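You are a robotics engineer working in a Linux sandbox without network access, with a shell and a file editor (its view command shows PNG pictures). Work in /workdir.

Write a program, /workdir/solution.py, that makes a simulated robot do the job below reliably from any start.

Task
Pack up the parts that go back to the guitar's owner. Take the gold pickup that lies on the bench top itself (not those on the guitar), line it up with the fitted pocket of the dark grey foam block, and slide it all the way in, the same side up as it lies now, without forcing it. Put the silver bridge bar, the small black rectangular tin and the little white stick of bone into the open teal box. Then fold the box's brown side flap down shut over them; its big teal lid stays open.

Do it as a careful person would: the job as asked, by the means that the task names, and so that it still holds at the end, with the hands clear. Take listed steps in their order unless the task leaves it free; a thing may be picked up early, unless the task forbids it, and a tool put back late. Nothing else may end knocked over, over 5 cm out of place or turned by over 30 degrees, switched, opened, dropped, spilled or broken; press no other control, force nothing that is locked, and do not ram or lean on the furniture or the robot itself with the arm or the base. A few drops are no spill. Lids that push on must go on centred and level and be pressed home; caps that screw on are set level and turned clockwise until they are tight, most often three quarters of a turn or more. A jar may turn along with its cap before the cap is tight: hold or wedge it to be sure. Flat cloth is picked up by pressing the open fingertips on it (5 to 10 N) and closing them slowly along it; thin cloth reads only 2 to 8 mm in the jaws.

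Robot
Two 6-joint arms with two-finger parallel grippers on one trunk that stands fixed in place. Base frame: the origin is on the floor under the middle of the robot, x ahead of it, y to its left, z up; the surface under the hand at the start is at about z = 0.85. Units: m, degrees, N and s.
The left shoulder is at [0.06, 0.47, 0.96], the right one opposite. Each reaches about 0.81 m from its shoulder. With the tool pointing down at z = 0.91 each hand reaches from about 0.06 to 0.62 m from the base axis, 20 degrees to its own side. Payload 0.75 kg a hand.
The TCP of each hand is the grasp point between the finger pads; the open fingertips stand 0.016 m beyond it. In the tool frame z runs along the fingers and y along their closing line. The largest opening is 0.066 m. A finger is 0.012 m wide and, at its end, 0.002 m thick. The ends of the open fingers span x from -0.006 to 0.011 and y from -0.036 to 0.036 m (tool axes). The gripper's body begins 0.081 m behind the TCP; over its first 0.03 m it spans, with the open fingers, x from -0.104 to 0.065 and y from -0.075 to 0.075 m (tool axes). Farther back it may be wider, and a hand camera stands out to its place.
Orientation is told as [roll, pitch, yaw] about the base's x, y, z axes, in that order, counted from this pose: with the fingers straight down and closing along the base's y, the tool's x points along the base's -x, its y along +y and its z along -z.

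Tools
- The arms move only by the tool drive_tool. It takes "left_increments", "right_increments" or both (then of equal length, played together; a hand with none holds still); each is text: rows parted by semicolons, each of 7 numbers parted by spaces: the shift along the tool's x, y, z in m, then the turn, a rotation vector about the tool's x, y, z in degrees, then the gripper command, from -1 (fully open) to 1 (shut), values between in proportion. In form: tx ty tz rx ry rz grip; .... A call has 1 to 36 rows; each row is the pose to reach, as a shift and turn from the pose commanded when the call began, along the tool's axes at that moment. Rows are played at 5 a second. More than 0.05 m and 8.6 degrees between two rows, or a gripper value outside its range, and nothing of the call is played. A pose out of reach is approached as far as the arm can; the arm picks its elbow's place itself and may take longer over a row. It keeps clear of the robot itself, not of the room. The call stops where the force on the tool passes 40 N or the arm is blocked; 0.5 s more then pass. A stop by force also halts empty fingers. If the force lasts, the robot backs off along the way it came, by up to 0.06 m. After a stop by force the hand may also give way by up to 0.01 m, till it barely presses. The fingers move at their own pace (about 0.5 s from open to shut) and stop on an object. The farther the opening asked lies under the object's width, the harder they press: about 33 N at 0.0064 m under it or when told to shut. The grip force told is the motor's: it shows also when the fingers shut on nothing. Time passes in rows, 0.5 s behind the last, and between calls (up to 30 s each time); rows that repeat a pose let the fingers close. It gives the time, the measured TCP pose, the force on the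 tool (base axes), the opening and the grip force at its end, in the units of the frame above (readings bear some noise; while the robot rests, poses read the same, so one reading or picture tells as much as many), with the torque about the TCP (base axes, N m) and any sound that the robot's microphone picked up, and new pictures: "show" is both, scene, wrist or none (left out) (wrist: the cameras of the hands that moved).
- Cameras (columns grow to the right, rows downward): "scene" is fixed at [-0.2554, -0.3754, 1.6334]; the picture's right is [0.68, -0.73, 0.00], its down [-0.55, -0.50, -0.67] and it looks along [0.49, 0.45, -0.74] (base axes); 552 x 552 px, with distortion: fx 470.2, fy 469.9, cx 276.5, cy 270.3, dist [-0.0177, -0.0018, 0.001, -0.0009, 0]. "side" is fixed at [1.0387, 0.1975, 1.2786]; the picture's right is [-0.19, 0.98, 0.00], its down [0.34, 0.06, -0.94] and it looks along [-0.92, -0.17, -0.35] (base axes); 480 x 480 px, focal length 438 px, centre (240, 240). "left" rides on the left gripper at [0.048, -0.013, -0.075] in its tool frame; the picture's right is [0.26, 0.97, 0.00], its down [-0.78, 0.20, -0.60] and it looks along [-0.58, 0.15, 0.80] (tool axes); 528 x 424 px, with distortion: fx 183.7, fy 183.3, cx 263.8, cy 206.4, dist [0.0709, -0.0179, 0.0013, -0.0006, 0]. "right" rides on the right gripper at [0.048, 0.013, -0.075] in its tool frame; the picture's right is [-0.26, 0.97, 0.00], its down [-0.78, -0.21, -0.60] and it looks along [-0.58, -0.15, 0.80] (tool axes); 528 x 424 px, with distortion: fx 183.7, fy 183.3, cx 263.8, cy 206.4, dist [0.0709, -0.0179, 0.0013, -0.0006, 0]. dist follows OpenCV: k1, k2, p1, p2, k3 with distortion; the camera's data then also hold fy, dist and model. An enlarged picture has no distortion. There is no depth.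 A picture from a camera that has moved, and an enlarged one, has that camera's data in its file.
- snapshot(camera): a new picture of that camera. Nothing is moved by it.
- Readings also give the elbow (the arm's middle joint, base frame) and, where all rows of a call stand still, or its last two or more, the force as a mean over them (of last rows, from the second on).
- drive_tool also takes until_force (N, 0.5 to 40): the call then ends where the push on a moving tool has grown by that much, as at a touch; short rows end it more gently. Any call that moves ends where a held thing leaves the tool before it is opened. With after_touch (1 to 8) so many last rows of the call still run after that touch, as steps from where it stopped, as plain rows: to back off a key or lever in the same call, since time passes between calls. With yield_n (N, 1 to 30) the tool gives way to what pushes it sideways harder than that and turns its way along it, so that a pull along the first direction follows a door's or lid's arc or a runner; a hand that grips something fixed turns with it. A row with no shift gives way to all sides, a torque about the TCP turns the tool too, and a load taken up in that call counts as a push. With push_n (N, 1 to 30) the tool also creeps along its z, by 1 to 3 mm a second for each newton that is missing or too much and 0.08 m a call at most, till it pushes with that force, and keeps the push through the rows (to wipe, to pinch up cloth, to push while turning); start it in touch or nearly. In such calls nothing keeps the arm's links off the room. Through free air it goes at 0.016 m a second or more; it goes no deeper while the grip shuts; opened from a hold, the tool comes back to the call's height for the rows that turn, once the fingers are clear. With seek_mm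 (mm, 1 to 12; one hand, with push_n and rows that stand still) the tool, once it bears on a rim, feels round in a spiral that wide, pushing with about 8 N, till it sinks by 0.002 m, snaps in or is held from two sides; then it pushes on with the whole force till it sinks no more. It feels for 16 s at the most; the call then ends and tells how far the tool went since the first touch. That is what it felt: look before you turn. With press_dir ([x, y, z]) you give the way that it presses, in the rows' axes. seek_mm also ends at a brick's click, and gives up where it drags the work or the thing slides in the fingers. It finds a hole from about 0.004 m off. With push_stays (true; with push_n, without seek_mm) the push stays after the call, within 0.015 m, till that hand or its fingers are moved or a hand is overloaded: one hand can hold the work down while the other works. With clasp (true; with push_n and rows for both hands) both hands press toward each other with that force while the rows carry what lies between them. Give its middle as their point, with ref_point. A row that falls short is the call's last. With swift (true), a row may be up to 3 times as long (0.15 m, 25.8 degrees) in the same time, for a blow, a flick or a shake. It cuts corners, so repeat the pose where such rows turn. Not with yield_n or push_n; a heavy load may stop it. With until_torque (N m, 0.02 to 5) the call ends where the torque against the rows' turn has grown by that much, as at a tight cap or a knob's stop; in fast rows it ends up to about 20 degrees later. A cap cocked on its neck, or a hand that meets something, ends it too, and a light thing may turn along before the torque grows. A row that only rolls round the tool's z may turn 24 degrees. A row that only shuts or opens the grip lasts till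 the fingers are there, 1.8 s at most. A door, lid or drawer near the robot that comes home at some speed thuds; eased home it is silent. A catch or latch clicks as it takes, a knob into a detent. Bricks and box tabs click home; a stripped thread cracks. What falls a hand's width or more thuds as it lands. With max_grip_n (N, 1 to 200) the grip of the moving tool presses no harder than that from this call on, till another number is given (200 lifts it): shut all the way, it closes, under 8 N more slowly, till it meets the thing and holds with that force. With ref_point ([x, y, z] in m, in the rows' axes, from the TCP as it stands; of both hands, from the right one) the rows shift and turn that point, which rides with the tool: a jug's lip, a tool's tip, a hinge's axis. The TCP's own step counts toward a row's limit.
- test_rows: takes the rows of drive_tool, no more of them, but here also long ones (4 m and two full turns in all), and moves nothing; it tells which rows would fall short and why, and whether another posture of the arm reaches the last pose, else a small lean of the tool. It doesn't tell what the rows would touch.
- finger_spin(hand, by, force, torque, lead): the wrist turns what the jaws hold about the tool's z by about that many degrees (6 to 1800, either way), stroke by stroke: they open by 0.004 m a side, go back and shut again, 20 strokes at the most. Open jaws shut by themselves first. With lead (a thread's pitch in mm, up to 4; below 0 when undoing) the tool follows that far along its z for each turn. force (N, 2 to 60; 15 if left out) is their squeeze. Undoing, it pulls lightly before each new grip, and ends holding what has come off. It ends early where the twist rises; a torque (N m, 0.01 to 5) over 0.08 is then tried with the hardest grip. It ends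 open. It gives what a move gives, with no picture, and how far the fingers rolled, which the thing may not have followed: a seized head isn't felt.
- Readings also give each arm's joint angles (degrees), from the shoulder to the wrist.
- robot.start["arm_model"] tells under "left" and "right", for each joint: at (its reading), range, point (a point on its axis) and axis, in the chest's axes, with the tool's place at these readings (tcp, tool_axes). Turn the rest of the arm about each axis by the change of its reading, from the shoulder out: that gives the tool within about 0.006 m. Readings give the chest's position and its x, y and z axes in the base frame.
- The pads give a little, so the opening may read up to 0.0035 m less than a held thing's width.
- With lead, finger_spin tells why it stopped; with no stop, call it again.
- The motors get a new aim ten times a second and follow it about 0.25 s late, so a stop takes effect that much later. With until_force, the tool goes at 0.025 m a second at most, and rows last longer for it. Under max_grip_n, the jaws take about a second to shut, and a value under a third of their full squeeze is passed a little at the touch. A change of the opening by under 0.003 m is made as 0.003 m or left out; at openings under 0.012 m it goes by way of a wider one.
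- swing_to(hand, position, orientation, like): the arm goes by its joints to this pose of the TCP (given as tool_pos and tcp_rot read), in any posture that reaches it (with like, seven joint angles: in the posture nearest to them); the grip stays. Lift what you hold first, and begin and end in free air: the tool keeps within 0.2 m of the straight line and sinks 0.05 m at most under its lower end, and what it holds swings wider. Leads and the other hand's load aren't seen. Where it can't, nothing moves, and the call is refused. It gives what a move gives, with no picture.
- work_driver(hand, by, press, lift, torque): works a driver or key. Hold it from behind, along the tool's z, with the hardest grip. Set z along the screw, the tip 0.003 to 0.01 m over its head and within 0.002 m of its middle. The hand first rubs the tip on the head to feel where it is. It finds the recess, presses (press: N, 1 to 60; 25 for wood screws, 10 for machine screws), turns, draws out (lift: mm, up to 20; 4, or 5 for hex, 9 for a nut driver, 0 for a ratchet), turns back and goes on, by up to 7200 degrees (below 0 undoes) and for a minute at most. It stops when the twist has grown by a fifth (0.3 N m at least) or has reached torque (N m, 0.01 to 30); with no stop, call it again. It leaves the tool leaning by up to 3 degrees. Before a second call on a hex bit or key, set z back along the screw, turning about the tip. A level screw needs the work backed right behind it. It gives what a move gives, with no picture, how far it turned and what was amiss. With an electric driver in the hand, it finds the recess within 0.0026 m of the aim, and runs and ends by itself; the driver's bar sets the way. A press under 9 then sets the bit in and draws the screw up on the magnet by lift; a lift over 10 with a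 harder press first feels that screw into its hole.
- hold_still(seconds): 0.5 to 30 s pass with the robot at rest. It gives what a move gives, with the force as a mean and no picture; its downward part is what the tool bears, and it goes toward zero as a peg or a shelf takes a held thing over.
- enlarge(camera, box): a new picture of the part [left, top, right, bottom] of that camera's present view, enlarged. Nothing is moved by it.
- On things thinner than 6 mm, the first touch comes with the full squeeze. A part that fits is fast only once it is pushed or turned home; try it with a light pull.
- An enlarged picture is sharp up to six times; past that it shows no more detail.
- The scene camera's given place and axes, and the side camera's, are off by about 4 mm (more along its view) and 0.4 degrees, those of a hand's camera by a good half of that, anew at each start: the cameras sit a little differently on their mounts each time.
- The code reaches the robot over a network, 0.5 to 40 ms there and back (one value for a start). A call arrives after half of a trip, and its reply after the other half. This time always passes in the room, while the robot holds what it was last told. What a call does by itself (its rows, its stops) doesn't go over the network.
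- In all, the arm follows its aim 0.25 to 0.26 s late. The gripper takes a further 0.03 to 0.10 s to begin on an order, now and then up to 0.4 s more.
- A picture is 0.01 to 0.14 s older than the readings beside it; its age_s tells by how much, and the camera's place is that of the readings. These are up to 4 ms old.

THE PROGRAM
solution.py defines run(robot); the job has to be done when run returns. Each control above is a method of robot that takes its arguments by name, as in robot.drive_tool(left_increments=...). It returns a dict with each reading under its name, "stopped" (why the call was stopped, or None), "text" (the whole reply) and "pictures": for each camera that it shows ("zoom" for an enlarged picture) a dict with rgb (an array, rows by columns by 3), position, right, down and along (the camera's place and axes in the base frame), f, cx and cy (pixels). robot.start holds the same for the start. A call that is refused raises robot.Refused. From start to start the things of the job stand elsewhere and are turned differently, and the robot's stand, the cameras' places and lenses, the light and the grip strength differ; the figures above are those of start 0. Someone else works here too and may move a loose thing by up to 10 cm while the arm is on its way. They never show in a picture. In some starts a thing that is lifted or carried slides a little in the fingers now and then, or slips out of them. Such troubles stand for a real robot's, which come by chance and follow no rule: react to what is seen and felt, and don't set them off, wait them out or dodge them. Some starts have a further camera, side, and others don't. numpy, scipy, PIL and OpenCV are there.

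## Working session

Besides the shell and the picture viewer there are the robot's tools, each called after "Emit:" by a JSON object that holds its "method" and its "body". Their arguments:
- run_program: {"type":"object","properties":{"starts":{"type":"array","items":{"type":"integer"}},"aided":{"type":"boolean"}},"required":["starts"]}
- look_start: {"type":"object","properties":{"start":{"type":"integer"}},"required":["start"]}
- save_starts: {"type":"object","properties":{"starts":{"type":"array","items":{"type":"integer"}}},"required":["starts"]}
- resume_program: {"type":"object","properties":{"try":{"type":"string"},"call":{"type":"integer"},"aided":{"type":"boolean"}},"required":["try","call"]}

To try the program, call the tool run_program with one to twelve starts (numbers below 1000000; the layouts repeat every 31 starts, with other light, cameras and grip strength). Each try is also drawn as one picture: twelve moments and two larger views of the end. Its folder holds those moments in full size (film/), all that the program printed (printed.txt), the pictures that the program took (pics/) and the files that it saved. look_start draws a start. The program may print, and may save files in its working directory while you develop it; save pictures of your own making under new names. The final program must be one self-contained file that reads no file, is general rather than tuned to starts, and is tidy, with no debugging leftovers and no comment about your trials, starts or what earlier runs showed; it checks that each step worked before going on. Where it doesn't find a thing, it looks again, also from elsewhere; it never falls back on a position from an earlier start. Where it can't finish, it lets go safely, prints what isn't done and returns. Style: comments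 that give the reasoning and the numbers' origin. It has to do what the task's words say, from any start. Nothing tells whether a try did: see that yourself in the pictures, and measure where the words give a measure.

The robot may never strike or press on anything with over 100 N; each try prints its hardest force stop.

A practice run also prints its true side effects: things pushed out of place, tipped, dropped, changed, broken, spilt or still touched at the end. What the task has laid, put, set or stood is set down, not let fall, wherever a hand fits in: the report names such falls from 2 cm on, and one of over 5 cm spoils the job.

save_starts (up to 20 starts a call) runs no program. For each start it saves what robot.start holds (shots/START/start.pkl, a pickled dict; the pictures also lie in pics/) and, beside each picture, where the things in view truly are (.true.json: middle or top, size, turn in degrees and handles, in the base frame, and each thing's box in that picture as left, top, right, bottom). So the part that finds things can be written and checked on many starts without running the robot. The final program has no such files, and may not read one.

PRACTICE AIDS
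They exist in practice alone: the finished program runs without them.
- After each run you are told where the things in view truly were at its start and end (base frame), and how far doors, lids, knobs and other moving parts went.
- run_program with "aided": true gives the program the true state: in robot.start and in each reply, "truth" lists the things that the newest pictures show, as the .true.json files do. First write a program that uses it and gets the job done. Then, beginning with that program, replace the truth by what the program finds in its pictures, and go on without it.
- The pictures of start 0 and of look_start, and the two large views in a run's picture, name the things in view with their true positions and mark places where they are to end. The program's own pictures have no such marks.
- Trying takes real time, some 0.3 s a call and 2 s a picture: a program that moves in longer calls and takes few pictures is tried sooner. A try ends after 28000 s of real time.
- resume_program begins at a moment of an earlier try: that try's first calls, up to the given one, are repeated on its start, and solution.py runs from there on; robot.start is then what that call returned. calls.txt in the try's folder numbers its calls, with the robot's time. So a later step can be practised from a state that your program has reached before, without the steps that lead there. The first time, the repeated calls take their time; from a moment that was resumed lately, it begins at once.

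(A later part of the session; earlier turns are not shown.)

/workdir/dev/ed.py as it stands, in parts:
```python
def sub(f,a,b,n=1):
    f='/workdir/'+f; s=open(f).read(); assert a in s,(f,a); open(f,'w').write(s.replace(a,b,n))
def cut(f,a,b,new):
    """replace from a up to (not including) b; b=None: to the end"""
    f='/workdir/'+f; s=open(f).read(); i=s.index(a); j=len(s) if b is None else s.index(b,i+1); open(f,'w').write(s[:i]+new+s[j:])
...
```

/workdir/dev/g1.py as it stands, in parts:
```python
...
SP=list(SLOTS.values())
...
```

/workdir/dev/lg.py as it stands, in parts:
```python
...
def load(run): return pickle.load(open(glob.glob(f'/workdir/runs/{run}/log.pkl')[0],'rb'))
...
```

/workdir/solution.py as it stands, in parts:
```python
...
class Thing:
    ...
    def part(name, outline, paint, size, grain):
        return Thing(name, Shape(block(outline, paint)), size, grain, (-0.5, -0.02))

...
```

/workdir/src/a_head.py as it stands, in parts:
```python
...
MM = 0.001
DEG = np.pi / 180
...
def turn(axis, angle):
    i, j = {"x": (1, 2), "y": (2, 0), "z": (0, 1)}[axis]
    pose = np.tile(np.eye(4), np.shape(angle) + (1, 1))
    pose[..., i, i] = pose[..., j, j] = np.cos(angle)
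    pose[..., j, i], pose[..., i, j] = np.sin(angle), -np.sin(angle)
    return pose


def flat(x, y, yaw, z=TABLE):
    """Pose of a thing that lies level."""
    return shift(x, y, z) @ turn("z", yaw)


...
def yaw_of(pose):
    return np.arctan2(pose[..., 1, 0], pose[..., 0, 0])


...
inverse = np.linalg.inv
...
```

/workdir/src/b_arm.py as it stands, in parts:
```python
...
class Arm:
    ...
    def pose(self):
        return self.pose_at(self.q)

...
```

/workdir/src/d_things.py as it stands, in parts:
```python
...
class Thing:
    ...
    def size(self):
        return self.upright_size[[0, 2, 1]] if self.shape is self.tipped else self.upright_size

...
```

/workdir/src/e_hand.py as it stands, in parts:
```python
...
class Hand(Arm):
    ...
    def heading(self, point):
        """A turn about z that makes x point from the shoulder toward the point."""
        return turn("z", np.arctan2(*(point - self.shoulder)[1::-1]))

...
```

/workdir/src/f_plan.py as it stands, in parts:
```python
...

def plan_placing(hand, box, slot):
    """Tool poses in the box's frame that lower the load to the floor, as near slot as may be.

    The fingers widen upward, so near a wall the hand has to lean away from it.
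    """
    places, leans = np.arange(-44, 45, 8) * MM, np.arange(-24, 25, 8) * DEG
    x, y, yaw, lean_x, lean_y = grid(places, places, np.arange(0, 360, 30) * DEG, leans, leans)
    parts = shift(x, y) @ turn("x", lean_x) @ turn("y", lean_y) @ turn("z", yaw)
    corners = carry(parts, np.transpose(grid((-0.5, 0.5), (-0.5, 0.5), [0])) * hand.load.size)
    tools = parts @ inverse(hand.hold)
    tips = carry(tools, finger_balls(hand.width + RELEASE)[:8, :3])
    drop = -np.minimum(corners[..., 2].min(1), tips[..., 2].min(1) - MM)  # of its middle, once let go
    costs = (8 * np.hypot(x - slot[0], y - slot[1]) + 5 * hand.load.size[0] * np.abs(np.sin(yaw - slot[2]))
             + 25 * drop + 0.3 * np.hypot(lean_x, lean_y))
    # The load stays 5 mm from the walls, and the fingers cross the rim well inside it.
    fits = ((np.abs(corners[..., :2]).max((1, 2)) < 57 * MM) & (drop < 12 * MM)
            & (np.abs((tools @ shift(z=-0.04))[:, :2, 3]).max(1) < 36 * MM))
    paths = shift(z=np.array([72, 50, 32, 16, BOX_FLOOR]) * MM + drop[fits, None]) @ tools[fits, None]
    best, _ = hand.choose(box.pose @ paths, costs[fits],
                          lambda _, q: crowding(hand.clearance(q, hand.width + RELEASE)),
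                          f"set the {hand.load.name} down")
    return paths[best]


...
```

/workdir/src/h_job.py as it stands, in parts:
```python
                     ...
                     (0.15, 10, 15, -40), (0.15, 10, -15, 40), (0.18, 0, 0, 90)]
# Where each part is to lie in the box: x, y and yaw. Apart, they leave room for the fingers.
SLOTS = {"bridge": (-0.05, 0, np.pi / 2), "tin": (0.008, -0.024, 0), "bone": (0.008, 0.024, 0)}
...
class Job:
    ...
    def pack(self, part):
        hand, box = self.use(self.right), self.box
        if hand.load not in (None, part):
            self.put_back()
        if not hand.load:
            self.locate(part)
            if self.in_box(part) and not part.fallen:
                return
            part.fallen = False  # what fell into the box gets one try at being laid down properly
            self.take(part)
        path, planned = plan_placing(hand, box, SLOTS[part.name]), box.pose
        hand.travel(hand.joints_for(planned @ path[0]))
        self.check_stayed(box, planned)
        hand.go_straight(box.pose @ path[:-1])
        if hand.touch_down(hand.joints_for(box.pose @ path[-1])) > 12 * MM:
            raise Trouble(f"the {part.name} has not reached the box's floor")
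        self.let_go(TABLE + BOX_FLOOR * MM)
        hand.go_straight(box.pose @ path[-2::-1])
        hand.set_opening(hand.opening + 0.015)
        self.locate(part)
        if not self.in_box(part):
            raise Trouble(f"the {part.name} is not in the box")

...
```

```bash
cd /workdir && cat src/c_view.py dev/hook.py dev/g1.py dev/g2.py dev/mk.sh dev/ed.py
```

```text
# ----------------------------------------------------------------------------
# Pictures, and fitting the edges of a known shape to them
# ----------------------------------------------------------------------------

def camera_pose(picture):
    pose = shift(*picture["position"])
    axes = np.array([picture["right"], picture["down"], picture["along"]], float).T
    pose[:3, :3] = Rotation.from_matrix(axes).as_matrix()
    return pose


class View:
    """An enlarged picture, which is a plain pinhole one, with its camera's pose."""

    def __init__(self, picture, pose):
        self.image = cv2.GaussianBlur(picture["rgb"].astype(np.float32), (0, 0), 0.8)
        self.size = np.array(self.image.shape[1::-1])
        self.focal, self.centre = picture["f"], np.array([picture["cx"], picture["cy"]])
        self.pose = pose
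        self.free = np.ones(self.image.shape[:2], np.uint8)  # 0 where something is in the way

    def pixels(self, points):
        local = (points - self.pose[:3, 3]) @ self.pose[:3, :3]
        return local[..., :2] / np.maximum(local[..., 2:], MM) * self.focal + self.centre

    def scale(self, point):
        """Pixels per metre at that point."""
        return self.focal / max((point - self.pose[:3, 3]) @ self.pose[:3, 2], 0.02)

    def hide(self, points):
        hull = cv2.convexHull(np.clip(self.pixels(points), -20000, 20000).astype(np.int32))
        cv2.fillConvexPoly(self.free, hull, 0)

    def shows(self, pixels):
        return (look_up(self.free, pixels) > 0) & (np.abs(pixels - self.size / 2) < self.size / 2 - 3).all(-1)


class Camera:
    def __init__(self, robot, name):
        self.robot, self.name = robot, name
        picture = robot.start["pictures"][name]
        self.plain = View(picture, camera_pose(picture))

    def zoom(self, points):
        """An enlarged picture that just holds the points, as far as they are in sight."""
        size = self.plain.size
        pixels = np.clip(self.plain.pixels(points), 0, size)
        low, high = pixels.min(0), pixels.max(0)
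        extent = size * np.clip(((high - low) / size).max(), 1 / 6, 0.9)  # sharp up to six times
        corner = np.clip((low + high - extent) / 2, 0, size - extent)
        reply = self.robot.enlarge(camera=self.name, box=[int(v) for v in (*corner, *corner + extent)])
        return View(reply["pictures"]["zoom"], self.plain.pose)


def look_up(image, pixels):
    column, row = np.moveaxis((pixels + 0.5).astype(np.int32), -1, 0)
    return image[np.clip(row, 0, image.shape[0] - 1), np.clip(column, 0, image.shape[1] - 1)]


# A paint says how the logarithms of red, green and blue rise on stepping onto a face,
# in either of two ways. Steps of logarithms do not change with exposure or colour
# cast. The weights make a clear edge come to about 1.
BRIGHTER, REDDER, GREENER = np.array([(1, 1, 1), (5, 0, -5), (-4, 4, 0)])
PAINTS = np.array([(1.3 * BRIGHTER, -1.3 * BRIGHTER),
                   (-0.6 * BRIGHTER, -0.6 * BRIGHTER),
                   (2 * BRIGHTER, 2 * BRIGHTER),
                   (REDDER, BRIGHTER),  # the card's inside may be lit to white
                   (REDDER, GREENER),  # gold is greener than the bench's wooden edge
                   (GREENER, GREENER),
                   (-0.6 * BRIGHTER, -GREENER),  # black is no darker than teal, but less green
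                   (0.5 * BRIGHTER, -0.5 * BRIGHTER)], np.float32)  # a mirror may be either
ANY, DARK, LIGHT, BROWN, GOLD, TEAL, BLACK, SILVER = range(8)


class Shape:
    """A thing as painted flat faces (given in mm), sampled along their edges.

    An edge counts only where another paint or the background lies beyond it, which
    keeps the many inner edges of the small parts out. Blanks only hide other faces.
    """

    def __init__(self, faces, blanks=(), spacing=1.2):
        self.tolerance = 0.4 * spacing * MM
        samples, triangles = [], []
        for index, (corners, paint) in enumerate([*faces, *blanks]):
            corners = np.array(corners, float)
            triangles += [(*corners[0], *b, *c, index, paint) for b, c in zip(corners[1:], corners[2:])]
            for a, b in zip(corners, np.roll(corners, -1, 0)) if index < len(faces) else ():
                length = np.linalg.norm(b - a)
                along, inward = (b - a) / length, corners.mean(0) - a
                inward -= along * (inward @ along)
                samples += [(*point, *along, *inward / np.linalg.norm(inward), index, paint)
                            for point in np.linspace(a, b, 2 * round(length / spacing) + 1)[1::2]]
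        samples, triangles = np.array(samples), np.array(triangles)
        self.points, self.along, self.inward = samples[:, :3] * MM, samples[:, 3:6], samples[:, 6:9]
        self.face, self.paint = samples[:, 9:].T.astype(int)
        self.triangles = triangles[:, :9].reshape(-1, 3, 3) * MM
        self.owners = np.vstack([triangles[:, 9:], [-1, -1]])  # face and paint; last: background

    def first_hit(self, eye, points):
        """Face and paint that each ray from eye meets first (Moeller-Trumbore)."""
        a, b, c = np.moveaxis(self.triangles, 1, 0)
        rays, across = points - eye, np.cross(eye - a, b - a)
        det = rays @ np.cross(c - a, b - a).T + 1e-30
        u, v = rays @ np.cross(c - a, eye - a).T / det, rays @ across.T / det
        far = ((c - a) * across).sum(-1) / det
        far = np.where((u >= 0) & (v >= 0) & (u + v <= 1) & (far > 0), far, np.inf)
        return self.owners[np.c_[far, np.full(len(far), 1e9)].argmin(1)].T

    def edges(self, view, pose):
        """The edge points that count in this view, their paints, and the way onto their face."""
        eye = (inverse(pose) @ view.pose)[:3, 3]
        across = np.cross(self.along, self.points - eye)
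        across /= np.linalg.norm(across, axis=1, keepdims=True) + 1e-12
        across *= np.where((across * self.inward).sum(1, keepdims=True) < 0, -1, 1)
        own = self.first_hit(eye, self.points + 0.5 * MM * self.inward)[0] == self.face
        counts = own & (self.first_hit(eye, self.points - self.tolerance * across)[1] != self.paint)
        return self.points[counts], self.paint[counts], self.along[counts], across[counts]


def find_edges(view, shape, pose, reach):
    """Search across each edge of the shape, reach metres each way, for the picture's edge.

    Gives the shape's points, the edge normals and edge pixels, and how clear each edge is.
    """
    edges = shape.edges(view, pose)
    shown = view.shows(view.pixels(carry(pose, edges[0])))
    points, paint, along, across = (part[shown] for part in edges)
    if not len(points):
        return points, np.zeros((0, 2)), np.zeros((0, 2)), np.zeros(0)
    at, along, across = (view.pixels(carry(pose, points + 0.1 * MM * d)) for d in (0, along, across))
    along = (along - at) / (np.linalg.norm(along - at, axis=1, keepdims=True) + 1e-9)
    normal = along[:, ::-1] * [1, -1]
    normal *= np.where(((across - at) * normal).sum(1, keepdims=True) < 0, -1, 1)
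    span = int(np.clip(np.ceil(reach * view.scale(pose[:3, 3])), 2, 60))
    wide = max(4, span // 2)  # half pixels; a far search looks for broad steps, not for print
    steps = np.arange(-2 * span - wide, 2 * span + wide + 1) / 2
    line = at[:, None] + normal[:, None] * steps[:, None]
    profile = np.mean([cv2.remap(view.image, (line + side * along[:, None]).astype(np.float32), None,
                                 cv2.INTER_LINEAR, borderMode=cv2.BORDER_REPLICATE)
                       for side in (-2, 0, 2)], 0)

    def step(values, half):
        return np.roll(values, -half, 1)[:, wide:-wide] - np.roll(values, half, 1)[:, wide:-wide]

    slope = np.sqrt((step(profile, 1) ** 2).mean(-1))  # grey levels a pixel
    levels = np.log(profile + 10) @ PAINTS[paint].swapaxes(1, 2)
    rise = np.minimum(step(levels, 4), step(levels, wide)).max(-1)
    clear = np.minimum(slope, 25) * np.where(np.isin(paint, (ANY, SILVER))[:, None], 1, np.clip(rise / 0.3, 0, 1))
    # Silver's spots are far clearer than its outline and must not draw it inward.
    clear[paint == SILVER] = np.minimum(clear[paint == SILVER], 6) * np.exp(-0.3 * steps[wide:-wide] / span)
    # Gold has inner edges close to its outline: take the first change of hue from outside.
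    hue = profile[..., :1] - profile[..., 1:]
    change = np.minimum(np.maximum.accumulate(np.abs(hue - hue[:, :1]).max(-1), 1), 30)
    slope[paint == GOLD] = clear[paint == GOLD] = 1.5 * step(change, 1)[paint == GOLD]
    steps, rows = steps[wide:-wide], np.arange(len(points))
    best = (clear * np.exp(-(steps / span) ** 2)).argmax(1).clip(1, len(steps) - 2)
    weight = np.clip((clear[rows, best] - 1.5) / 3, 0, 1)
    for _ in range(4):  # the leaning toward near edges has shifted the peak: climb back
        best = (best - 1 + np.argmax([slope[rows, best + k] for k in (-1, 0, 1)], 0)).clip(1, len(steps) - 2)
    left, peak, right = (slope[rows, best + k] for k in (-1, 0, 1))
    between = np.clip(0.25 * (right - left) / (np.abs(2 * peak - left - right) + 1e-6), -0.25, 0.25)
    return points, normal, at + normal * (steps[best] + between)[:, None], weight


class Sighting:
    """A shape fitted to a view, starting from a guess that is trusted to within doubt.

    doubt: standard deviations of three shifts and three turns in the shape's own axes.
    Leaves pose, its covariance, and support: the share of edge points that were found.
    """

    def __init__(self, view, shape, guess, doubt, reach, least=0.2):
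        self.view, self.shape, self.guess, self.pose = view, shape, guess, guess
        prior = np.diag(1 / np.square(doubt))
        for span in np.geomspace(reach, 0.6 * MM, 7):
            points, normal, found, weight = find_edges(view, shape, self.pose, span)
            scale = view.scale(self.pose[:3, 3])
            noise = max(0.5, 0.2 * span * scale)
            for _ in range(4):  # Gauss-Newton steps with Cauchy weights
                to_camera = inverse(view.pose) @ self.pose
                x, y, z = carry(to_camera, points).T
                miss = ((found - view.pixels(carry(self.pose, points))) * normal).sum(1)
                pull = np.c_[normal, -(normal[:, 0] * x + normal[:, 1] * y) / z]
                pull = pull * (view.focal / z)[:, None] @ to_camera[:3, :3]
                jacobian = np.c_[pull, np.cross(points, pull)]
                # Neighbouring points share their errors: about five count as one.
                weighted = jacobian.T * weight / (noise ** 2 + miss ** 2) / 5
                self.covariance = inverse(weighted @ jacobian + prior)
                self.pose = self.pose @ nudge(self.covariance @ (
                    weighted @ miss - prior @ as_step(inverse(guess) @ self.pose)))
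        self.points = points
        self.found = (np.abs(miss) < max(1.0, shape.tolerance * scale)) & (weight > 0.3)
        self.support = self.found.sum() / max(len(points), least * len(shape.points))


def likely_poses(view, shape, cells, yaws, grain, count):
    """Try the shape lying level on every cell at every yaw; return the best few poses and scores.

    Each edge is probed a grain inside and a grain outside for the step of its paint.
    """
    cells = cells[view.shows(view.pixels(cells))]
    if not len(cells):
        return []
    blur = 0.3 * grain * view.scale(cells.mean(0))
    smooth = np.log(cv2.GaussianBlur(view.image, (0, 0), blur) + 10)
    levels = (smooth @ PAINTS.swapaxes(1, 2)[:, None]).transpose(3, 1, 2, 0)
    # The silver bar is best told by its dark spots: contrast in every direction at once.
    spots = cv2.cornerMinEigenVal(smooth.mean(-1), int(3 * blur) * 2 + 1)
    levels[..., SILVER] += np.minimum(12 * blur * np.sqrt(np.abs(spots)), 1)
    levels = levels.reshape(2, -1)
    projection = (np.array([[view.focal, 0, view.centre[0]], [0, view.focal, view.centre[1]], [0, 0, 1]])
                  @ view.pose[:3, :3].T).T
    scores = np.zeros((len(cells), len(yaws)))
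    patches = (cells[:, :2] // 0.12) @ [100, 1]  # within a patch the same edges show
    for patch in np.unique(patches):
        near = patches == patch
        origins = ((cells[near] - view.pose[:3, 3]) @ projection).T.astype(np.float32)[..., None]
        for k, yaw in enumerate(yaws):
            edges = shape.edges(view, shift(*cells[near].mean(0)) @ turn("z", yaw))
            points, paint, _, across = (part[::len(part) // 40 + 1] for part in edges)
            rise, shown = 0, True
            for side in (1, -1):
                probes = carry(turn("z", yaw), points + side * grain * across) @ projection
                u, v, w = origins + probes.T.astype(np.float32)[:, None]
                u, v = (u / w + 0.5).astype(np.int32), (v / w + 0.5).astype(np.int32)
                index = v * view.size[0] + u
                shown &= (u >= 0) & (u < view.size[0]) & (v >= 0) & (v < view.size[1])
                shown &= view.free.take(index, mode="clip") > 0
                rise += side * levels.take(index * len(PAINTS) + paint, axis=1, mode="clip")
            rise = rise.max(0).clip(-0.5, 1)
            scores[near, k] = (rise * shown).sum(1) / np.maximum(shown.sum(1), 0.7 * len(points))
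    poses = []
    for _ in range(count):
        cell, k = np.unravel_index(scores.argmax(), scores.shape)
        poses.append((shift(*cells[cell]) @ turn("z", yaws[k]), scores[cell, k]))
        scores[np.ix_(np.linalg.norm(cells - cells[cell], axis=1) < 4 * grain,
                      np.cos(yaws - yaws[k]) > 0.9)] = -1
    return poses


# ---- dev hooks
import pickle, traceback, time
np.set_printoptions(suppress=True, linewidth=200, precision=1)
NAMES={'box':'pickup box','foam block':'foam tray pocket','pickup':'new neck pickup','bridge':'nickel guitar bridge','tin':'pick tin','bone':'bone nut blank'}
LOG=[]; TRUTH={}; RAW={}; STATE={'tag':'','t':0}
def note_truth(r):
    for x in r.get('truth') or []:
        if x['name'] in('box flap','box lid','pick tin lid'):
            if abs(RAW.get(x['name'],x['now'])-x['now'])>1: print('   truth',x['name'],x['now'])
            RAW[x['name']]=x['now']
        if x['name']=='new neck pickup': RAW['pu']=(x['foot_top_z'],x['tilt'])
        for k,n in NAMES.items():
            if x['name']==n:
                T=flat(*(x.get('centre') or x['top'])[:2],x['yaw']*DEG)
                if k in TRUTH and np.linalg.norm((T-TRUTH[k])[:2,3])>.0025: print('   truth moved',k,(T-TRUTH[k])[:2,3]/MM,'yaw',round((yaw_of(T)-yaw_of(TRUTH[k]))/DEG),x.get('foot_top_z'),x.get('tilt'))
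                TRUTH[k]=T
class Tap:
    def __init__(s,robot): s.Refused=robot.Refused; s.r=robot; s.start=robot.start; note_truth(robot.start)
    def enlarge(s,**k):
        r=s.r.enlarge(**k); note_truth(r); STATE['pic']=r['pictures']['zoom']; STATE['n']=STATE.get('n',0)+1; return r
    def drive_tool(s,**k):
        r=s.r.drive_tool(**k); STATE['t']=r['time']; STATE['last']=r
        if r['stopped']: print('   STOPPED',r['stopped'])
        return r
    def __getattr__(s,n): return getattr(s.r,n)
_zoom=Camera.zoom
def zoom(self,points):
    v=_zoom(self,points); p=STATE['pic']
    v.rec=dict(tag=STATE['tag'],cam=self.name,jpg=cv2.imencode('.png',p['rgb'])[1],f=p['f'],cx=p['cx'],cy=p['cy'],pose=v.pose.copy(),truth=dict(TRUTH),fits=[],free=None,t=STATE['t']); LOG.append(v); return v
Camera.zoom=zoom
def dump():
    for v in LOG: v.rec['free']=np.packbits(v.free)
    pickle.dump(MOVES,open('moves.pkl','wb')); LOG[0].rec['edge']=STATE['edge']
    pickle.dump([v.rec for v in LOG],open('log.pkl','wb'))
def err(name,pose):
    if name not in TRUTH: return ''
    d=as_step(inverse(TRUTH[name])@pose); y=d[5]/DEG
    if name not in('box','foam block'): y=(yaw_of(pose)-yaw_of(TRUTH[name]))/DEG; y=(y+90)%180-90
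    return f'err {(pose-TRUTH[name])[:3,3]/MM} yaw {y:.1f}'
_spot=spot
def spot(hand,thing,radius=.03):
    STATE['tag']='spot '+thing.name; g=thing.pose; seen=thing.seen_by is hand; f=_spot(hand,thing,radius); r=LOG[-1].rec; r.update(seen=seen,handled=thing.handled,guess=g,radius=radius,motors=hand.motors.copy(),mount=hand.mount.copy(),offset=hand.offset.copy(),width=hand.width,calibrated=hand.calibrated,load=hand.load and hand.load.name)
    if f: r['fits'].append((thing.name,f.pose,f.support))
    print(f'  [{len(LOG)-1}] t{STATE["t"]:.0f} {hand.side[0]} spot {thing.name}',f'{f.support:.2f}{" tipped" if f.shape is thing.tipped else ""} d{(f.pose-g)[:3,3]/MM} {err(thing.name,f.pose)}' if f else 'NONE'); return f
def wrap(cls,name,after):
    f=getattr(cls,name)
    def g(self,*a,**k):
        STATE['tag']=name; r=f(self,*a,**k); after(self,r,*a,**k); return r
    setattr(cls,name,g)
wrap(Hand,'sight_fingers',lambda s,r:print('  fingers',s.side,r.pose[:3,3]/MM,round(r.support,2)))
wrap(Arm,'calibrate',lambda s,r,looks,a:print('  calib',len(looks),s.offset/DEG,'worst %.1f'%r[1]))
_sl=sight_load
def sight_load(hand):
    STATE['tag']='load'; g=hand.pose@hand.hold
    try: p=_sl(hand)
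    finally: LOG[-1].rec.update(held=g,tool=hand.pose)
    rel=inverse(hand.things[1].pose)@p; s=[f.support for f in FITS[-20:] if f.pose is p][0]; LOG[-1].rec['fits'].append(('pickup',p,s))
    e=Rotation.from_matrix(rel[:3,:3]).as_euler('xyz',degrees=True); h=inverse(TIP@DOWN)@hand.hold
    print(f'  [{len(LOG)-1}] load {s:.2f} hold',h[:3,3]/MM,Rotation.from_matrix(h[:3,:3]).as_euler('xyz',degrees=True),'in foam',rel[:3,3]/MM,e,RAW.get('pu')); return p
FITS=[]
wrap(Sighting,'__init__',lambda s,r,*a,**k:(FITS.append(s),FITS.__delitem__(slice(0,-40))))
_is=is_seated
def is_seated(hand,pickup,foam):
    STATE['tag']='seated'; r=_is(hand,pickup,foam); f=FITS[-1]; LOG[-1].rec['fits'].append(('pickup',f.pose,f.support)); LOG[-1].rec['foam']=foam
    print(f'  [{len(LOG)-1}] seated {r} {f.support:.2f} h {height_in_pocket(f.pose,foam)/MM:.1f}',RAW.get('pu')); return r
MOVES=[]
wrap(Arm,'play',lambda s,r,c:MOVES.append(dict(side=s.side,commands=np.array(c),motors=s.motors.copy(),slack=s.slack.copy(),droop=s.droop.copy(),load=s.load and s.load.name,z=s.pose[2,3],F=STATE['last'][s.side+'_contact_force'],t=STATE['t'])))
wrap(Arm,'touch_down',lambda s,r,q:print('  touch miss',s.miss(q)/MM,'F',STATE['last'][s.side+'_contact_force']))
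wrap(Arm,'set_opening',lambda s,r,o:o or print(f'  grip {s.width/MM:.1f}'))
def after_follow(s,r,path,stride=0,free=True):
    if not free: print('  contact move miss',s.miss(path[-1])/MM,'F',STATE['last'][s.side+'_contact_force'])
wrap(Arm,'follow',after_follow)

_sweep=sweep
def sweep(thing,things,zone,camera=None,hand=None):
    STATE['tag']='sweep '+thing.name; p=_sweep(thing,things,zone,camera,hand); r=LOG[-1].rec; r.update(handled=thing.handled,zone=zone,calibrated=hand and hand.calibrated)
    if p is not None: r['fits'].append((thing.name,p,0))
    print(f'  [{len(LOG)-1}] sweep {r["cam"]} {thing.name}',err(thing.name,p) if p is not None else 'NONE'); return p
_fa=flap_angle
def flap_angle(hand,box):
    STATE['tag']='flap'; g=box.pose
    try: a=_fa(hand,box); print(f'  [{len(LOG)-1}] flap',a and round(a/DEG,1),RAW.get('box flap'),'box',err('box',box.pose)); return a
    finally: LOG[-1].rec.update(guess=g,flap=RAW.get('box flap'))
_persist=Job.persist
def persist(self,step,*a,**k):
    print('==',step.__name__,[x.name for x in a if hasattr(x,'name')],'t',STATE['t'],'cpu %.0f'%time.process_time()); r=_persist(self,step,*a,**k)
    if not r: print('== FAILED')
    return r
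Job.persist=persist
def run(robot):
    job=Job(Tap(robot))
    STATE['edge']=job.box.zone[0,0]+.01
    try: print('UNDONE',job.run(),RAW,'t',STATE['t'])
    except Exception: traceback.print_exc(file=__import__('sys').stdout)
    finally: dump(); print((' '*70+'\n')*30)
from w import *
import time
exec(src('f','g','h'))
SP=list(SLOTS.values())
def ang(R):
    return f'{np.arccos(-R[2,2])/DEG:.0f}'
for st in map(int,sys.argv[1:]) if sys.argv[1:] else range(31):
    t0=time.process_time(); R=start(st); T=truth(st); th=make_things(.22); L,Rt=[Hand(R,s,th) for s in('left','right')]
    for t in th: t.pose=T[t.name]
    box,foam,pu,*parts=th; out=f'{st}: '
    def own(h):
        h.calibrated=True
        for t in th: t.seen_by=h
    def go(h,pose):
        q=h.joints_for(pose); r=h.route(q); z=h.pose_at(np.array(r))[:,2,3].max(); h.motors=q; return f'^{(z-TABLE)/MM:.0f}' if len(r)>1 else ''
    try:
        own(L)
        def onward(hold):
            try: return plan_seating(L,foam,hold)[1]
            except Trouble: return np.inf
        g,w=plan_grasp(L,pu,onward); L.width=w; L.motors=L.joints_for(pu.pose@g@shift(z=-LIFT)); L.load,L.hold=pu,inverse(g); pu.pose=None; way,c=plan_seating(L,foam,L.hold)
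        out+=f'PU {ang(g)} seat c{c:.2f}{go(L,foam.pose@way[0]@g)} | '; L.load=None; pu.pose=foam.pose
    except Trouble as e: out+=f'!!{e} | '
    own(Rt); Rt.motors=Rt.vantage(box.marks(),.18,ignore=box)
    for p,sp in zip(parts,SP):
        try:
            g,w=plan_grasp(Rt,p); Rt.width=w+FINGER_ROOM; out+=f't{ang(g)}'; go(Rt,p.pose@g@shift(z=-.075)); Rt.width=w
            Rt.motors=Rt.joints_for(p.pose@g@shift(z=-LIFT)); p.pose=None; Rt.load,Rt.hold=p,inverse(g); path=plan_placing(Rt,box,sp); out+=go(Rt,box.pose@path[0]); P=path[-1]@Rt.hold
            out+=f' ->({P[0,3]/MM:.0f},{P[1,3]/MM:.0f},{yaw_of(P)/DEG:.0f}) l{np.arccos(min(P[2,2],1))/DEG:.0f} gap{Rt.clearance(Rt.joints_for(box.pose@path),w+RELEASE)/MM:.0f} | '; p.pose=box.pose@P
        except Trouble as e: out+=f'!!{e} | '
        Rt.load=None
    try: out+=plan_folding((Rt,L),box,FLAP_OPEN)[0].side
    except Trouble as e: out+=f'!!{e}'
    print(out,f'{time.process_time()-t0:.0f}s',flush=True)
from w import *
import time
exec(src('f','g','h'))
st=int(sys.argv[1]); R=start(st); T=truth(st); th=make_things(.22); h=Hand(R,'right',th); h.calibrated=True
for t in th: t.pose=T[t.name]; t.seen_by=h
box,foam,pu,*parts=th; print(box.pose[:2,3],yaw_of(box.pose)/DEG)
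for p in parts:
    p.pose=None; h.load=p
    for spin,pitch in ((0,0),(0,24),(0,-24),(90,0),(90,24),(90,-24)):
        if spin and p.name=='bridge': continue
        g=shift(0,0,(1.5+6*abs(np.sin(pitch*DEG)))*MM)@turn('z',spin*DEG)@turn('y',pitch*DEG)@DOWN@inverse(TIP); h.hold=inverse(g); w=h.width=p.size[0 if spin else 1]; t0=time.process_time()
        try:
            path=plan_placing(h,box,SLOTS[p.name]); P=path[-1]@h.hold; q=h.joints_for(box.pose@path)
            print(p.name,spin,pitch,f'({P[0,3]/MM:.0f},{P[1,3]/MM:.0f},{yaw_of(P)/DEG:.0f}) l{np.arccos(min(P[2,2],1))/DEG:.0f} tool {(box.pose@path[-1])[:3,2]} gap{h.clearance(q,w+RELEASE)/MM:.0f} spare {h.spare(q).min()/DEG:.0f} {time.process_time()-t0:.0f}s')
        except Trouble as e: print(p.name,spin,pitch,'--',f'{time.process_time()-t0:.0f}s')
#!/bin/sh
cd /workdir; cat src/*.py "$@" > solution.py; python3 -c "import ast;ast.parse(open('solution.py').read())"
def sub(f,a,b,n=1):
    f='/workdir/'+f; s=open(f).read(); assert a in s,(f,a); open(f,'w').write(s.replace(a,b,n))
def cut(f,a,b,new):
    """replace from a up to (not including) b; b=None: to the end"""
    f='/workdir/'+f; s=open(f).read(); i=s.index(a); j=len(s) if b is None else s.index(b,i+1); open(f,'w').write(s[:i]+new+s[j:])
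A,B,C,D,E,F,G,H=['src/'+n+'.py' for n in 'a_head b_arm c_view d_things e_hand f_plan g_eyes h_job'.split()]
```

View /workdir/start0/pics/000_scene.png

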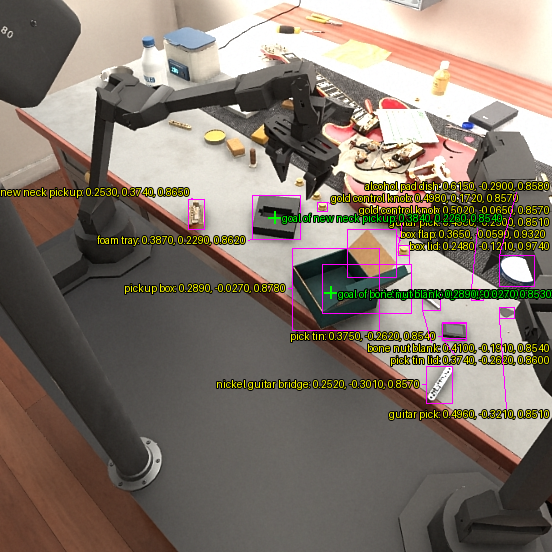

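```bash
cd /workdir && export OMP_NUM_THREADS=1 && (python3 dev/g2.py 4 > tmp/g2_4.txt 2>&1 & python3 dev/g1.py 4 5 7 25 26 30 17 22; wait; cat tmp/g2_4.txt); cat dev/w.py
```

```text
4: PU 0 seat c0.00 | t0 ->(12,-12,-90) l11 gap6 | t0!!the right hand has no room to set the tin down | t0^95 ->(-20,4,-121) l16 gap1 | right 27s
5: PU 0 seat c0.00^82 | t24^104 ->(-20,-4,90) l11 gap11 | t10^108 ->(20,-4,0) l0 gap7 | t0^93 ->(20,36,-2) l18 gap4 | right 21s
7: PU 0 seat c0.00^82 | t0^106 ->(-20,-4,-90) l8 gap15 | t36^130 ->(20,-4,-90) l24 gap12 | t0^98 ->(36,44,23) l29 gap3 | right 37s
25: PU 0 seat c0.00 | t0^93 ->(-20,-12,60) l11 gap10 | t0^91 ->(28,-20,0) l8 gap7 | t0^90 ->(28,36,180) l16 gap4 | right 24s
26: PU 0 seat c0.00^82 | t36^217 ->(-20,12,120) l11 gap11 | t36^160 ->(28,-4,90) l16 gap6 | t0^136 ->(4,44,151) l16 gap3 | right 49s
30: PU 0 seat c0.00 | t0^106 ->(-28,-4,-90) l16 gap13 | t0^106 ->(20,-12,180) l0 gap10 | t24^104 ->(4,36,-31) l16 gap2 | right 29s
17: PU 0 seat c0.00 | t0^96 ->(-28,-4,90) l18 gap14 | t0^93 ->(20,-12,-0) l8 gap11 | t0^93 ->(20,36,-178) l18 gap9 | left 2s
22: PU 0 seat c0.10 | t0^91 ->(-20,-4,90) l24 gap10 | t0^92 ->(20,-12,0) l8 gap5 | t0^93 ->(20,36,2) l18 gap5 | left 6s
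[0.37 0.04] 43.0
bridge 0 0 (12,-12,-90) l11 tool [ 0.01  0.2  -0.98] gap6 spare 2 3s
bridge 0 24 (12,-12,-90) l11 tool [-0.1   0.29 -0.95] gap6 spare 7 2s
bridge 0 -24 (12,-12,90) l11 tool [-0.1   0.29 -0.95] gap7 spare 6 3s
tin 0 0 (28,-12,0) l16 tool [ 0.2   0.19 -0.96] gap10 spare 7 2s
tin 0 24 (12,-4,-90) l11 tool [-0.1   0.29 -0.95] gap6 spare 6 7s
tin 0 -24 (20,-12,0) l8 tool [ 0.2   0.19 -0.96] gap6 spare 13 3s
tin 90 0 (12,-20,179) l11 tool [ 0.01  0.2  -0.98] gap6 spare 5 3s
tin 90 24 (12,-4,-179) l11 tool [-0.1   0.29 -0.95] gap6 spare 6 5s
tin 90 -24 (12,-12,1) l11 tool [-0.1   0.29 -0.95] gap7 spare 6 4s
bone 0 0 (28,28,-33) l22 tool [ 0.02  0.38 -0.92] gap8 spare 14 2s
bone 0 24 (28,12,-62) l24 tool [-0.1   0.38 -0.92] gap10 spare 5 7s
bone 0 -24 (28,12,1) l11 tool [ 0.11  0.29 -0.95] gap9 spare 8 3s
bone 90 0 (28,20,-121) l22 tool [ 0.02  0.38 -0.92] gap9 spare 14 7s
bone 90 24 (12,-4,-179) l11 tool [-0.1   0.29 -0.95] gap5 spare 7 8s
bone 90 -24 (28,12,-90) l11 tool [ 0.11  0.29 -0.95] gap10 spare 8 7s
from dv import *
exec(src('d','e'))
NAMES={'box':'pickup box','foam block':'foam tray pocket','pickup':'new neck pickup','bridge':'nickel guitar bridge','tin':'pick tin','bone':'bone nut blank'}
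def truth(st):
    out={}
    for f in glob.glob(f'/workdir/shots/{st}/pics/*.true.json'):
        t=json.load(open(f)); t=t if isinstance(t,list) else t['things']
        for x in t:
            for k,n in NAMES.items():
                if x['name']==n: out[k]=flat(*(x.get('centre') or x['top'])[:2],x['yaw']*DEG)
    return out
def start(st):
    class R: start=pickle.load(open(f'/workdir/shots/{st}/start.pkl','rb'))
    return R
def RUNS(first=9): return [p for p in sorted(glob.glob('/workdir/runs/*/log.pkl')) if int(p.split('/')[-2][:3])>=first]
```

```bash
cd /workdir && export OMP_NUM_THREADS=1 && cd dev && python3 - <<'E'
from ed import *
sub(F,'''def plan_placing(hand, box, slot):
    """Tool poses in the box's frame that lower the load to the floor, as near slot as may be.

    The fingers widen upward, so near a wall the hand has to lean away from it.
    """''','''def plan_placing(hand, box):
    """Tool poses in the box's frame that lower the load to the floor.

    The larger the part, the more it is kept out of the middle, to leave room for the
    rest. The fingers widen upward, so near a wall the hand has to lean away from it.
    """''')
sub(F,'''    costs = (8 * np.hypot(x - slot[0], y - slot[1]) + 5 * hand.load.size[0] * np.abs(np.sin(yaw - slot[2]))
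             + 25 * drop + 0.3 * np.hypot(lean_x, lean_y))
''','''    bulk = np.prod(hand.load.size[:2]) / (11 * MM) ** 2  # 8 for the bridge, 2 for the bone
    costs = 25 * drop + 0.3 * np.hypot(lean_x, lean_y) - bulk * np.hypot(x, y)
''')
cut(H,"# Where each part is to lie","TRIES","")
sub(H,"plan_placing(hand, box, SLOTS[part.name])","plan_placing(hand, box)")
sub('dev/g1.py',"SP=list(SLOTS.values())\n","")
sub('dev/g1.py',"for p,sp in zip(parts,SP):","for p in parts:")
sub('dev/g1.py',"plan_placing(Rt,box,sp)","plan_placing(Rt,box)")
E
cd ..; (python3 dev/g1.py 4 5 7 25 > tmp/a.txt 2>&1 & python3 dev/g1.py 26 30 17 22 0 1; wait; cat tmp/a.txt)
```

```text
26: PU 0 seat c0.00^82 | t36^217 ->(-20,12,120) l11 gap11 | t36^160 ->(36,-4,90) l16 gap5 | t0^136 ->(12,44,-28) l24 gap6 | right 48s
30: PU 0 seat c0.00 | t0^106 ->(4,-20,0) l0 gap11 | t0^94 ->(4,28,-90) l16 gap11 | t24^102 ->(12,-44,180) l16 gap2 | right 37s
17: PU 0 seat c0.00 | t0^106 ->(12,28,31) l18 gap8 | t0^93 ->(12,-28,-90) l8 gap6 | t0^93 ->(-36,-28,90) l18 gap6 | left 12s
22: PU 0 seat c0.10 | t0^91 ->(12,20,31) l18 gap9 | t0^93 ->(28,-20,180) l8 gap3 | t0^93 ->(-36,-28,-90) l18 gap6 | left 15s
0: PU 0 seat c0.00 | t0^136 ->(12,-12,60) l0 gap11 | t0^136 ->(-20,20,-29) l11 gap9 | t0^135 ->(-36,-20,119) l16 gap7 | right 38s
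1: PU 10 seat c0.00 | t0^90 ->(4,-20,180) l0 gap11 | t0^96 ->(-12,28,90) l18 gap12 | t0^90 ->(36,20,119) l18 gap5 | right 33s
4: PU 0 seat c0.00 | t0 ->(36,-12,90) l16 gap7 | t0^97 ->(-12,20,-28) l24 gap7 | t0^96 ->(12,-20,-90) l18 gap1 | right 25s
5: PU 0 seat c0.00^82 | t24^104 ->(-20,12,120) l8 gap10 | t10^108 ->(28,20,0) l0 gap5 | t0^106 ->(28,-36,-0) l8 gap5 | right 39s
7: PU 0 seat c0.00^82 | t0^106 ->(4,-20,0) l0 gap11 | t36^100 ->(4,28,-0) l16 gap8 | t0^94 ->(-44,28,-60) l18 gap1 | right 36s
25: PU 0 seat c0.00 | t0^90 ->(4,-20,0) l0 gap11 | t0^106 ->(20,36,180) l24 gap6 | t0^93 ->(-28,20,151) l11 gap6 | right 41s
```

```bash
cd /workdir && export OMP_NUM_THREADS=1 && cd dev && python3 - <<'E'
from ed import *
sub(F,'''def plan_placing(hand, box):
    """Tool poses in the box's frame that lower the load to the floor.

    The larger the part, the more it is kept out of the middle, to leave room for the
    rest. The fingers widen upward, so near a wall the hand has to lean away from it.
    """''','''def plan_placing(hand, box):
    """Tool poses in the box's frame that lower the load to the floor, as near its slot as may be.

    The fingers widen upward, so near a wall the hand has to lean away from it.
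    """
    far = np.round(yaw_of(inverse(box.pose) @ hand.heading(box.pose[:3, 3])) / (90 * DEG)) * 90 * DEG
    slot = turn("z", far) @ flat(*SLOTS[hand.load.name])''')
cut(F,"    bulk = np.prod","    # The load stays",'''    costs = (8 * np.hypot(x - slot[0, 3], y - slot[1, 3]) + 5 * hand.load.size[0] * np.abs(np.sin(yaw - yaw_of(slot)))
             + 25 * drop + 0.3 * np.hypot(lean_x, lean_y))
''')
sub(F,"HOVER = ",'''# Where each part is to lie in the box (x, y, yaw; x toward the wall farthest from the arm).
# Apart, they leave room for the fingers.
SLOTS = {"bridge": (0.05, 0, np.pi / 2), "tin": (-0.008, -0.024, 0), "bone": (-0.008, 0.024, 0)}
HOVER = ''')
E
cd ..; (python3 dev/g1.py 4 5 7 25 9 12 > tmp/a.txt 2>&1 & python3 dev/g1.py 26 30 17 22 0 1; wait; cat tmp/a.txt)
```

```text
26: PU 0 seat c0.00^82 | t36^217 ->(-20,12,120) l11 gap11 | t36^190 ->(28,4,90) l24 gap7 | t0^166 ->(-36,-36,26) l22 gap4 | right 58s
30: PU 0 seat c0.00 | t0^106 ->(20,-4,-90) l0 gap9 | t0^106 ->(-20,-12,180) l8 gap8 | t24^104 ->(4,44,0) l0 gap0 | right 32s
17: PU 0 seat c0.00 | t0^96 ->(-28,-4,90) l18 gap14 | t0^95 ->(20,12,1) l11 gap11 | t0^93 ->(20,-28,180) l8 gap7 | left 2s
22: PU 0 seat c0.10 | t0^91 ->(-20,-4,90) l24 gap10 | t0^93 ->(28,4,180) l16 gap7 | t0^93 ->(20,-36,-1) l11 gap5 | left 8s
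0: PU 0 seat c0.00 | t0^136 ->(4,-20,180) l0 gap11 | t0^136 ->(-20,20,-90) l11 gap7 | t0^136 ->(28,20,90) l11 gap9 | right 8s
1: PU 10 seat c0.00 | t0^106 ->(4,28,180) l16 gap13 | t0^93 ->(4,-20,-90) l8 gap14 | t0^93 ->(-36,-28,-90) l18 gap4 | right 20s
4: PU 0 seat c0.00 | t0 ->(36,-12,90) l16 gap7 | t0^97 ->(-12,20,-28) l24 gap7 | t0^91 ->(4,-20,149) l11 gap0 | right 19s
5: PU 0 seat c0.00^82 | t24^104 ->(20,4,90) l8 gap10 | t10^108 ->(-28,-12,-1) l11 gap10 | t0^92 ->(-20,36,2) l18 gap9 | right 5s
7: PU 0 seat c0.00^82 | t0^106 ->(20,-4,-90) l0 gap9 | t36^130 ->(-20,-4,117) l29 gap8 | t0^94 ->(-12,44,-28) l18 gap1 | right 46s
25: PU 0 seat c0.00 | t0^90 ->(4,28,0) l16 gap13 | t0^93 ->(4,-20,-90) l8 gap14 | t0^93 ->(-36,-28,-90) l18 gap4 | right 29s
9: PU 0 seat c0.00 | t30^222 ->(-36,-12,-90) l11 gap6 | t12^165 ->(4,12,180) l8 gap9 | t0^166 ->(12,-28,0) l0 gap7 | right 8s
12: PU 0 seat c0.00 | t0^106 ->(-28,-4,-90) l16 gap13 | t24^192 ->(20,20,-176) l25 gap10 | t0^166 ->(12,-28,-0) l8 gap7 | right 12s
```

```bash
cd /workdir && export OMP_NUM_THREADS=1 && cd dev && python3 - <<'E'
from ed import *
cut(F,"    costs = (8 * np.hypot","    # The load stays",'''    costs = (20 * np.hypot(x - slot[0, 3], y - slot[1, 3]) + 10 * hand.load.size[0] * np.abs(np.sin(yaw - yaw_of(slot)))
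             + 25 * drop + 0.3 * np.hypot(lean_x, lean_y))
''')
sub(F,'"tin": (-0.008, -0.024, 0), "bone": (-0.008, 0.024, 0)','"tin": (-0.008, -0.032, 0), "bone": (-0.008, 0.016, 0)')
E
cd ..; (python3 dev/g1.py 4 5 7 25 9 12 > tmp/a.txt 2>&1 & python3 dev/g1.py 26 30 17 22 0 1; wait; cat tmp/a.txt)
```

```text
26: PU 0 seat c0.00^82 | t36^217 ->(-36,4,90) l18 gap2 | t36^190 ->(12,20,-118) l24 gap10 | t0^136 ->(28,-28,-0) l0 gap5 | right 16s
30: PU 0 seat c0.00 | t0^106 ->(28,-4,-90) l8 gap9 | t0^106 ->(-20,-20,179) l11 gap9 | t24^95 ->(-20,20,-1) l11 gap1 | right 18s
17: PU 0 seat c0.00 | t0^96 ->(-28,-4,90) l18 gap14 | t0^96 ->(12,28,2) l18 gap6 | t0^93 ->(20,-20,180) l8 gap12 | left 2s
22: PU 0 seat c0.10 | t0^91 ->(-20,-4,90) l24 gap10 | t0^96 ->(20,28,-178) l18 gap4 | t0^93 ->(20,-20,1) l11 gap5 | left 3s
0: PU 0 seat c0.00 | t0^136 ->(4,-28,180) l8 gap11 | t0^136 ->(-20,20,-90) l11 gap8 | t0^136 ->(20,12,90) l8 gap7 | right 5s
1: PU 10 seat c0.00 | t0^90 ->(4,36,180) l16 gap9 | t0^95 ->(20,-12,-90) l11 gap8 | t0^93 ->(-28,-12,-90) l11 gap8 | right 2s
4: PU 0 seat c0.00 | t0 ->(36,-4,90) l16 gap7 | t0^96 ->(-12,-20,90) l16 gap2 | t0^96 ->(4,28,-121) l18 gap4 | right 17s
5: PU 0 seat c0.00^82 | t24^104 ->(28,4,90) l11 gap8 | t10^108 ->(-12,-20,0) l16 gap7 | t0^92 ->(-12,20,1) l11 gap5 | right 4s
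7: PU 0 seat c0.00^82 | t0^106 ->(28,-4,-90) l8 gap9 | t36^130 ->(-20,-36,-173) l29 gap3 | t0^92 ->(-12,12,1) l11 gap7 | right 9s
25: PU 0 seat c0.00 | t0^90 ->(4,36,0) l16 gap9 | t0^95 ->(20,-12,-90) l11 gap8 | t0^93 ->(-28,-12,-90) l11 gap8 | right 3s
9: PU 0 seat c0.00 | t30^222 ->(-36,-12,-90) l11 gap6 | t12^165 ->(4,28,180) l16 gap8 | t0^166 ->(12,-20,0) l0 gap14 | right 6s
12: PU 0 seat c0.00 | t0^106 ->(-28,-4,-90) l16 gap13 | t24^192 ->(20,20,-176) l25 gap10 | t0^166 ->(12,-20,1) l11 gap6 | right 8s
```

```bash
cd /workdir && export OMP_NUM_THREADS=1 && grep -n "ignore" src/*.py dev/hook.py dev/g1.py | cut -c1-170
```

```text
src/e_hand.py:94:    def gap(self, centres, radii, ignore=None, wary=True):
src/e_hand.py:97:                  for thing in self.things if thing.pose is not None and thing is not ignore
src/e_hand.py:108:    def clearance(self, q, opening=None, ignore=None):
src/e_hand.py:119:                   self.gap(carry(tool, front[:, :3]), front[:, 3], ignore))
src/e_hand.py:121:    def sees(self, q, points, ignore=None):
src/e_hand.py:124:        return self.gap(np.linspace(points + 0.05 * (eye - points), eye, 60), 0, ignore, wary=False) > 2 * MM
src/e_hand.py:151:    def vantage(self, points, distance, outward=0, sideways=0, spin=0, ignore=None):
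src/e_hand.py:161:            return crowding(self.clearance(q) - 8 * MM) if self.sees(q[0], points, ignore) else np.inf
src/f_plan.py:41:        cost = crowding(hand.clearance(q, widths[index] + FINGER_ROOM, ignore=thing))
src/f_plan.py:73:        return crowding(hand.clearance(q, PICKUP_BODY[1] * MM + FINGER_ROOM, ignore=foam))
src/h_job.py:68:            hand.travel(hand.vantage(thing.marks(), distance + thing.size[2] / 2, *angles, ignore=thing))
src/h_job.py:85:            posture = self.hand.vantage(np.array([[*point[:2], TABLE + 0.01]]), distance, ignore=thing)
src/h_job.py:120:                posture = hand.vantage(thing.marks(), 0.06 + 0.8 * thing.size[0], ignore=thing)
src/h_job.py:262:            hand.travel(hand.vantage(box.marks(), 0.14, *slant * across * np.sign(across[0]), ignore=box))
dev/g1.py:23:    own(Rt); Rt.motors=Rt.vantage(box.marks(),.18,ignore=box)
```

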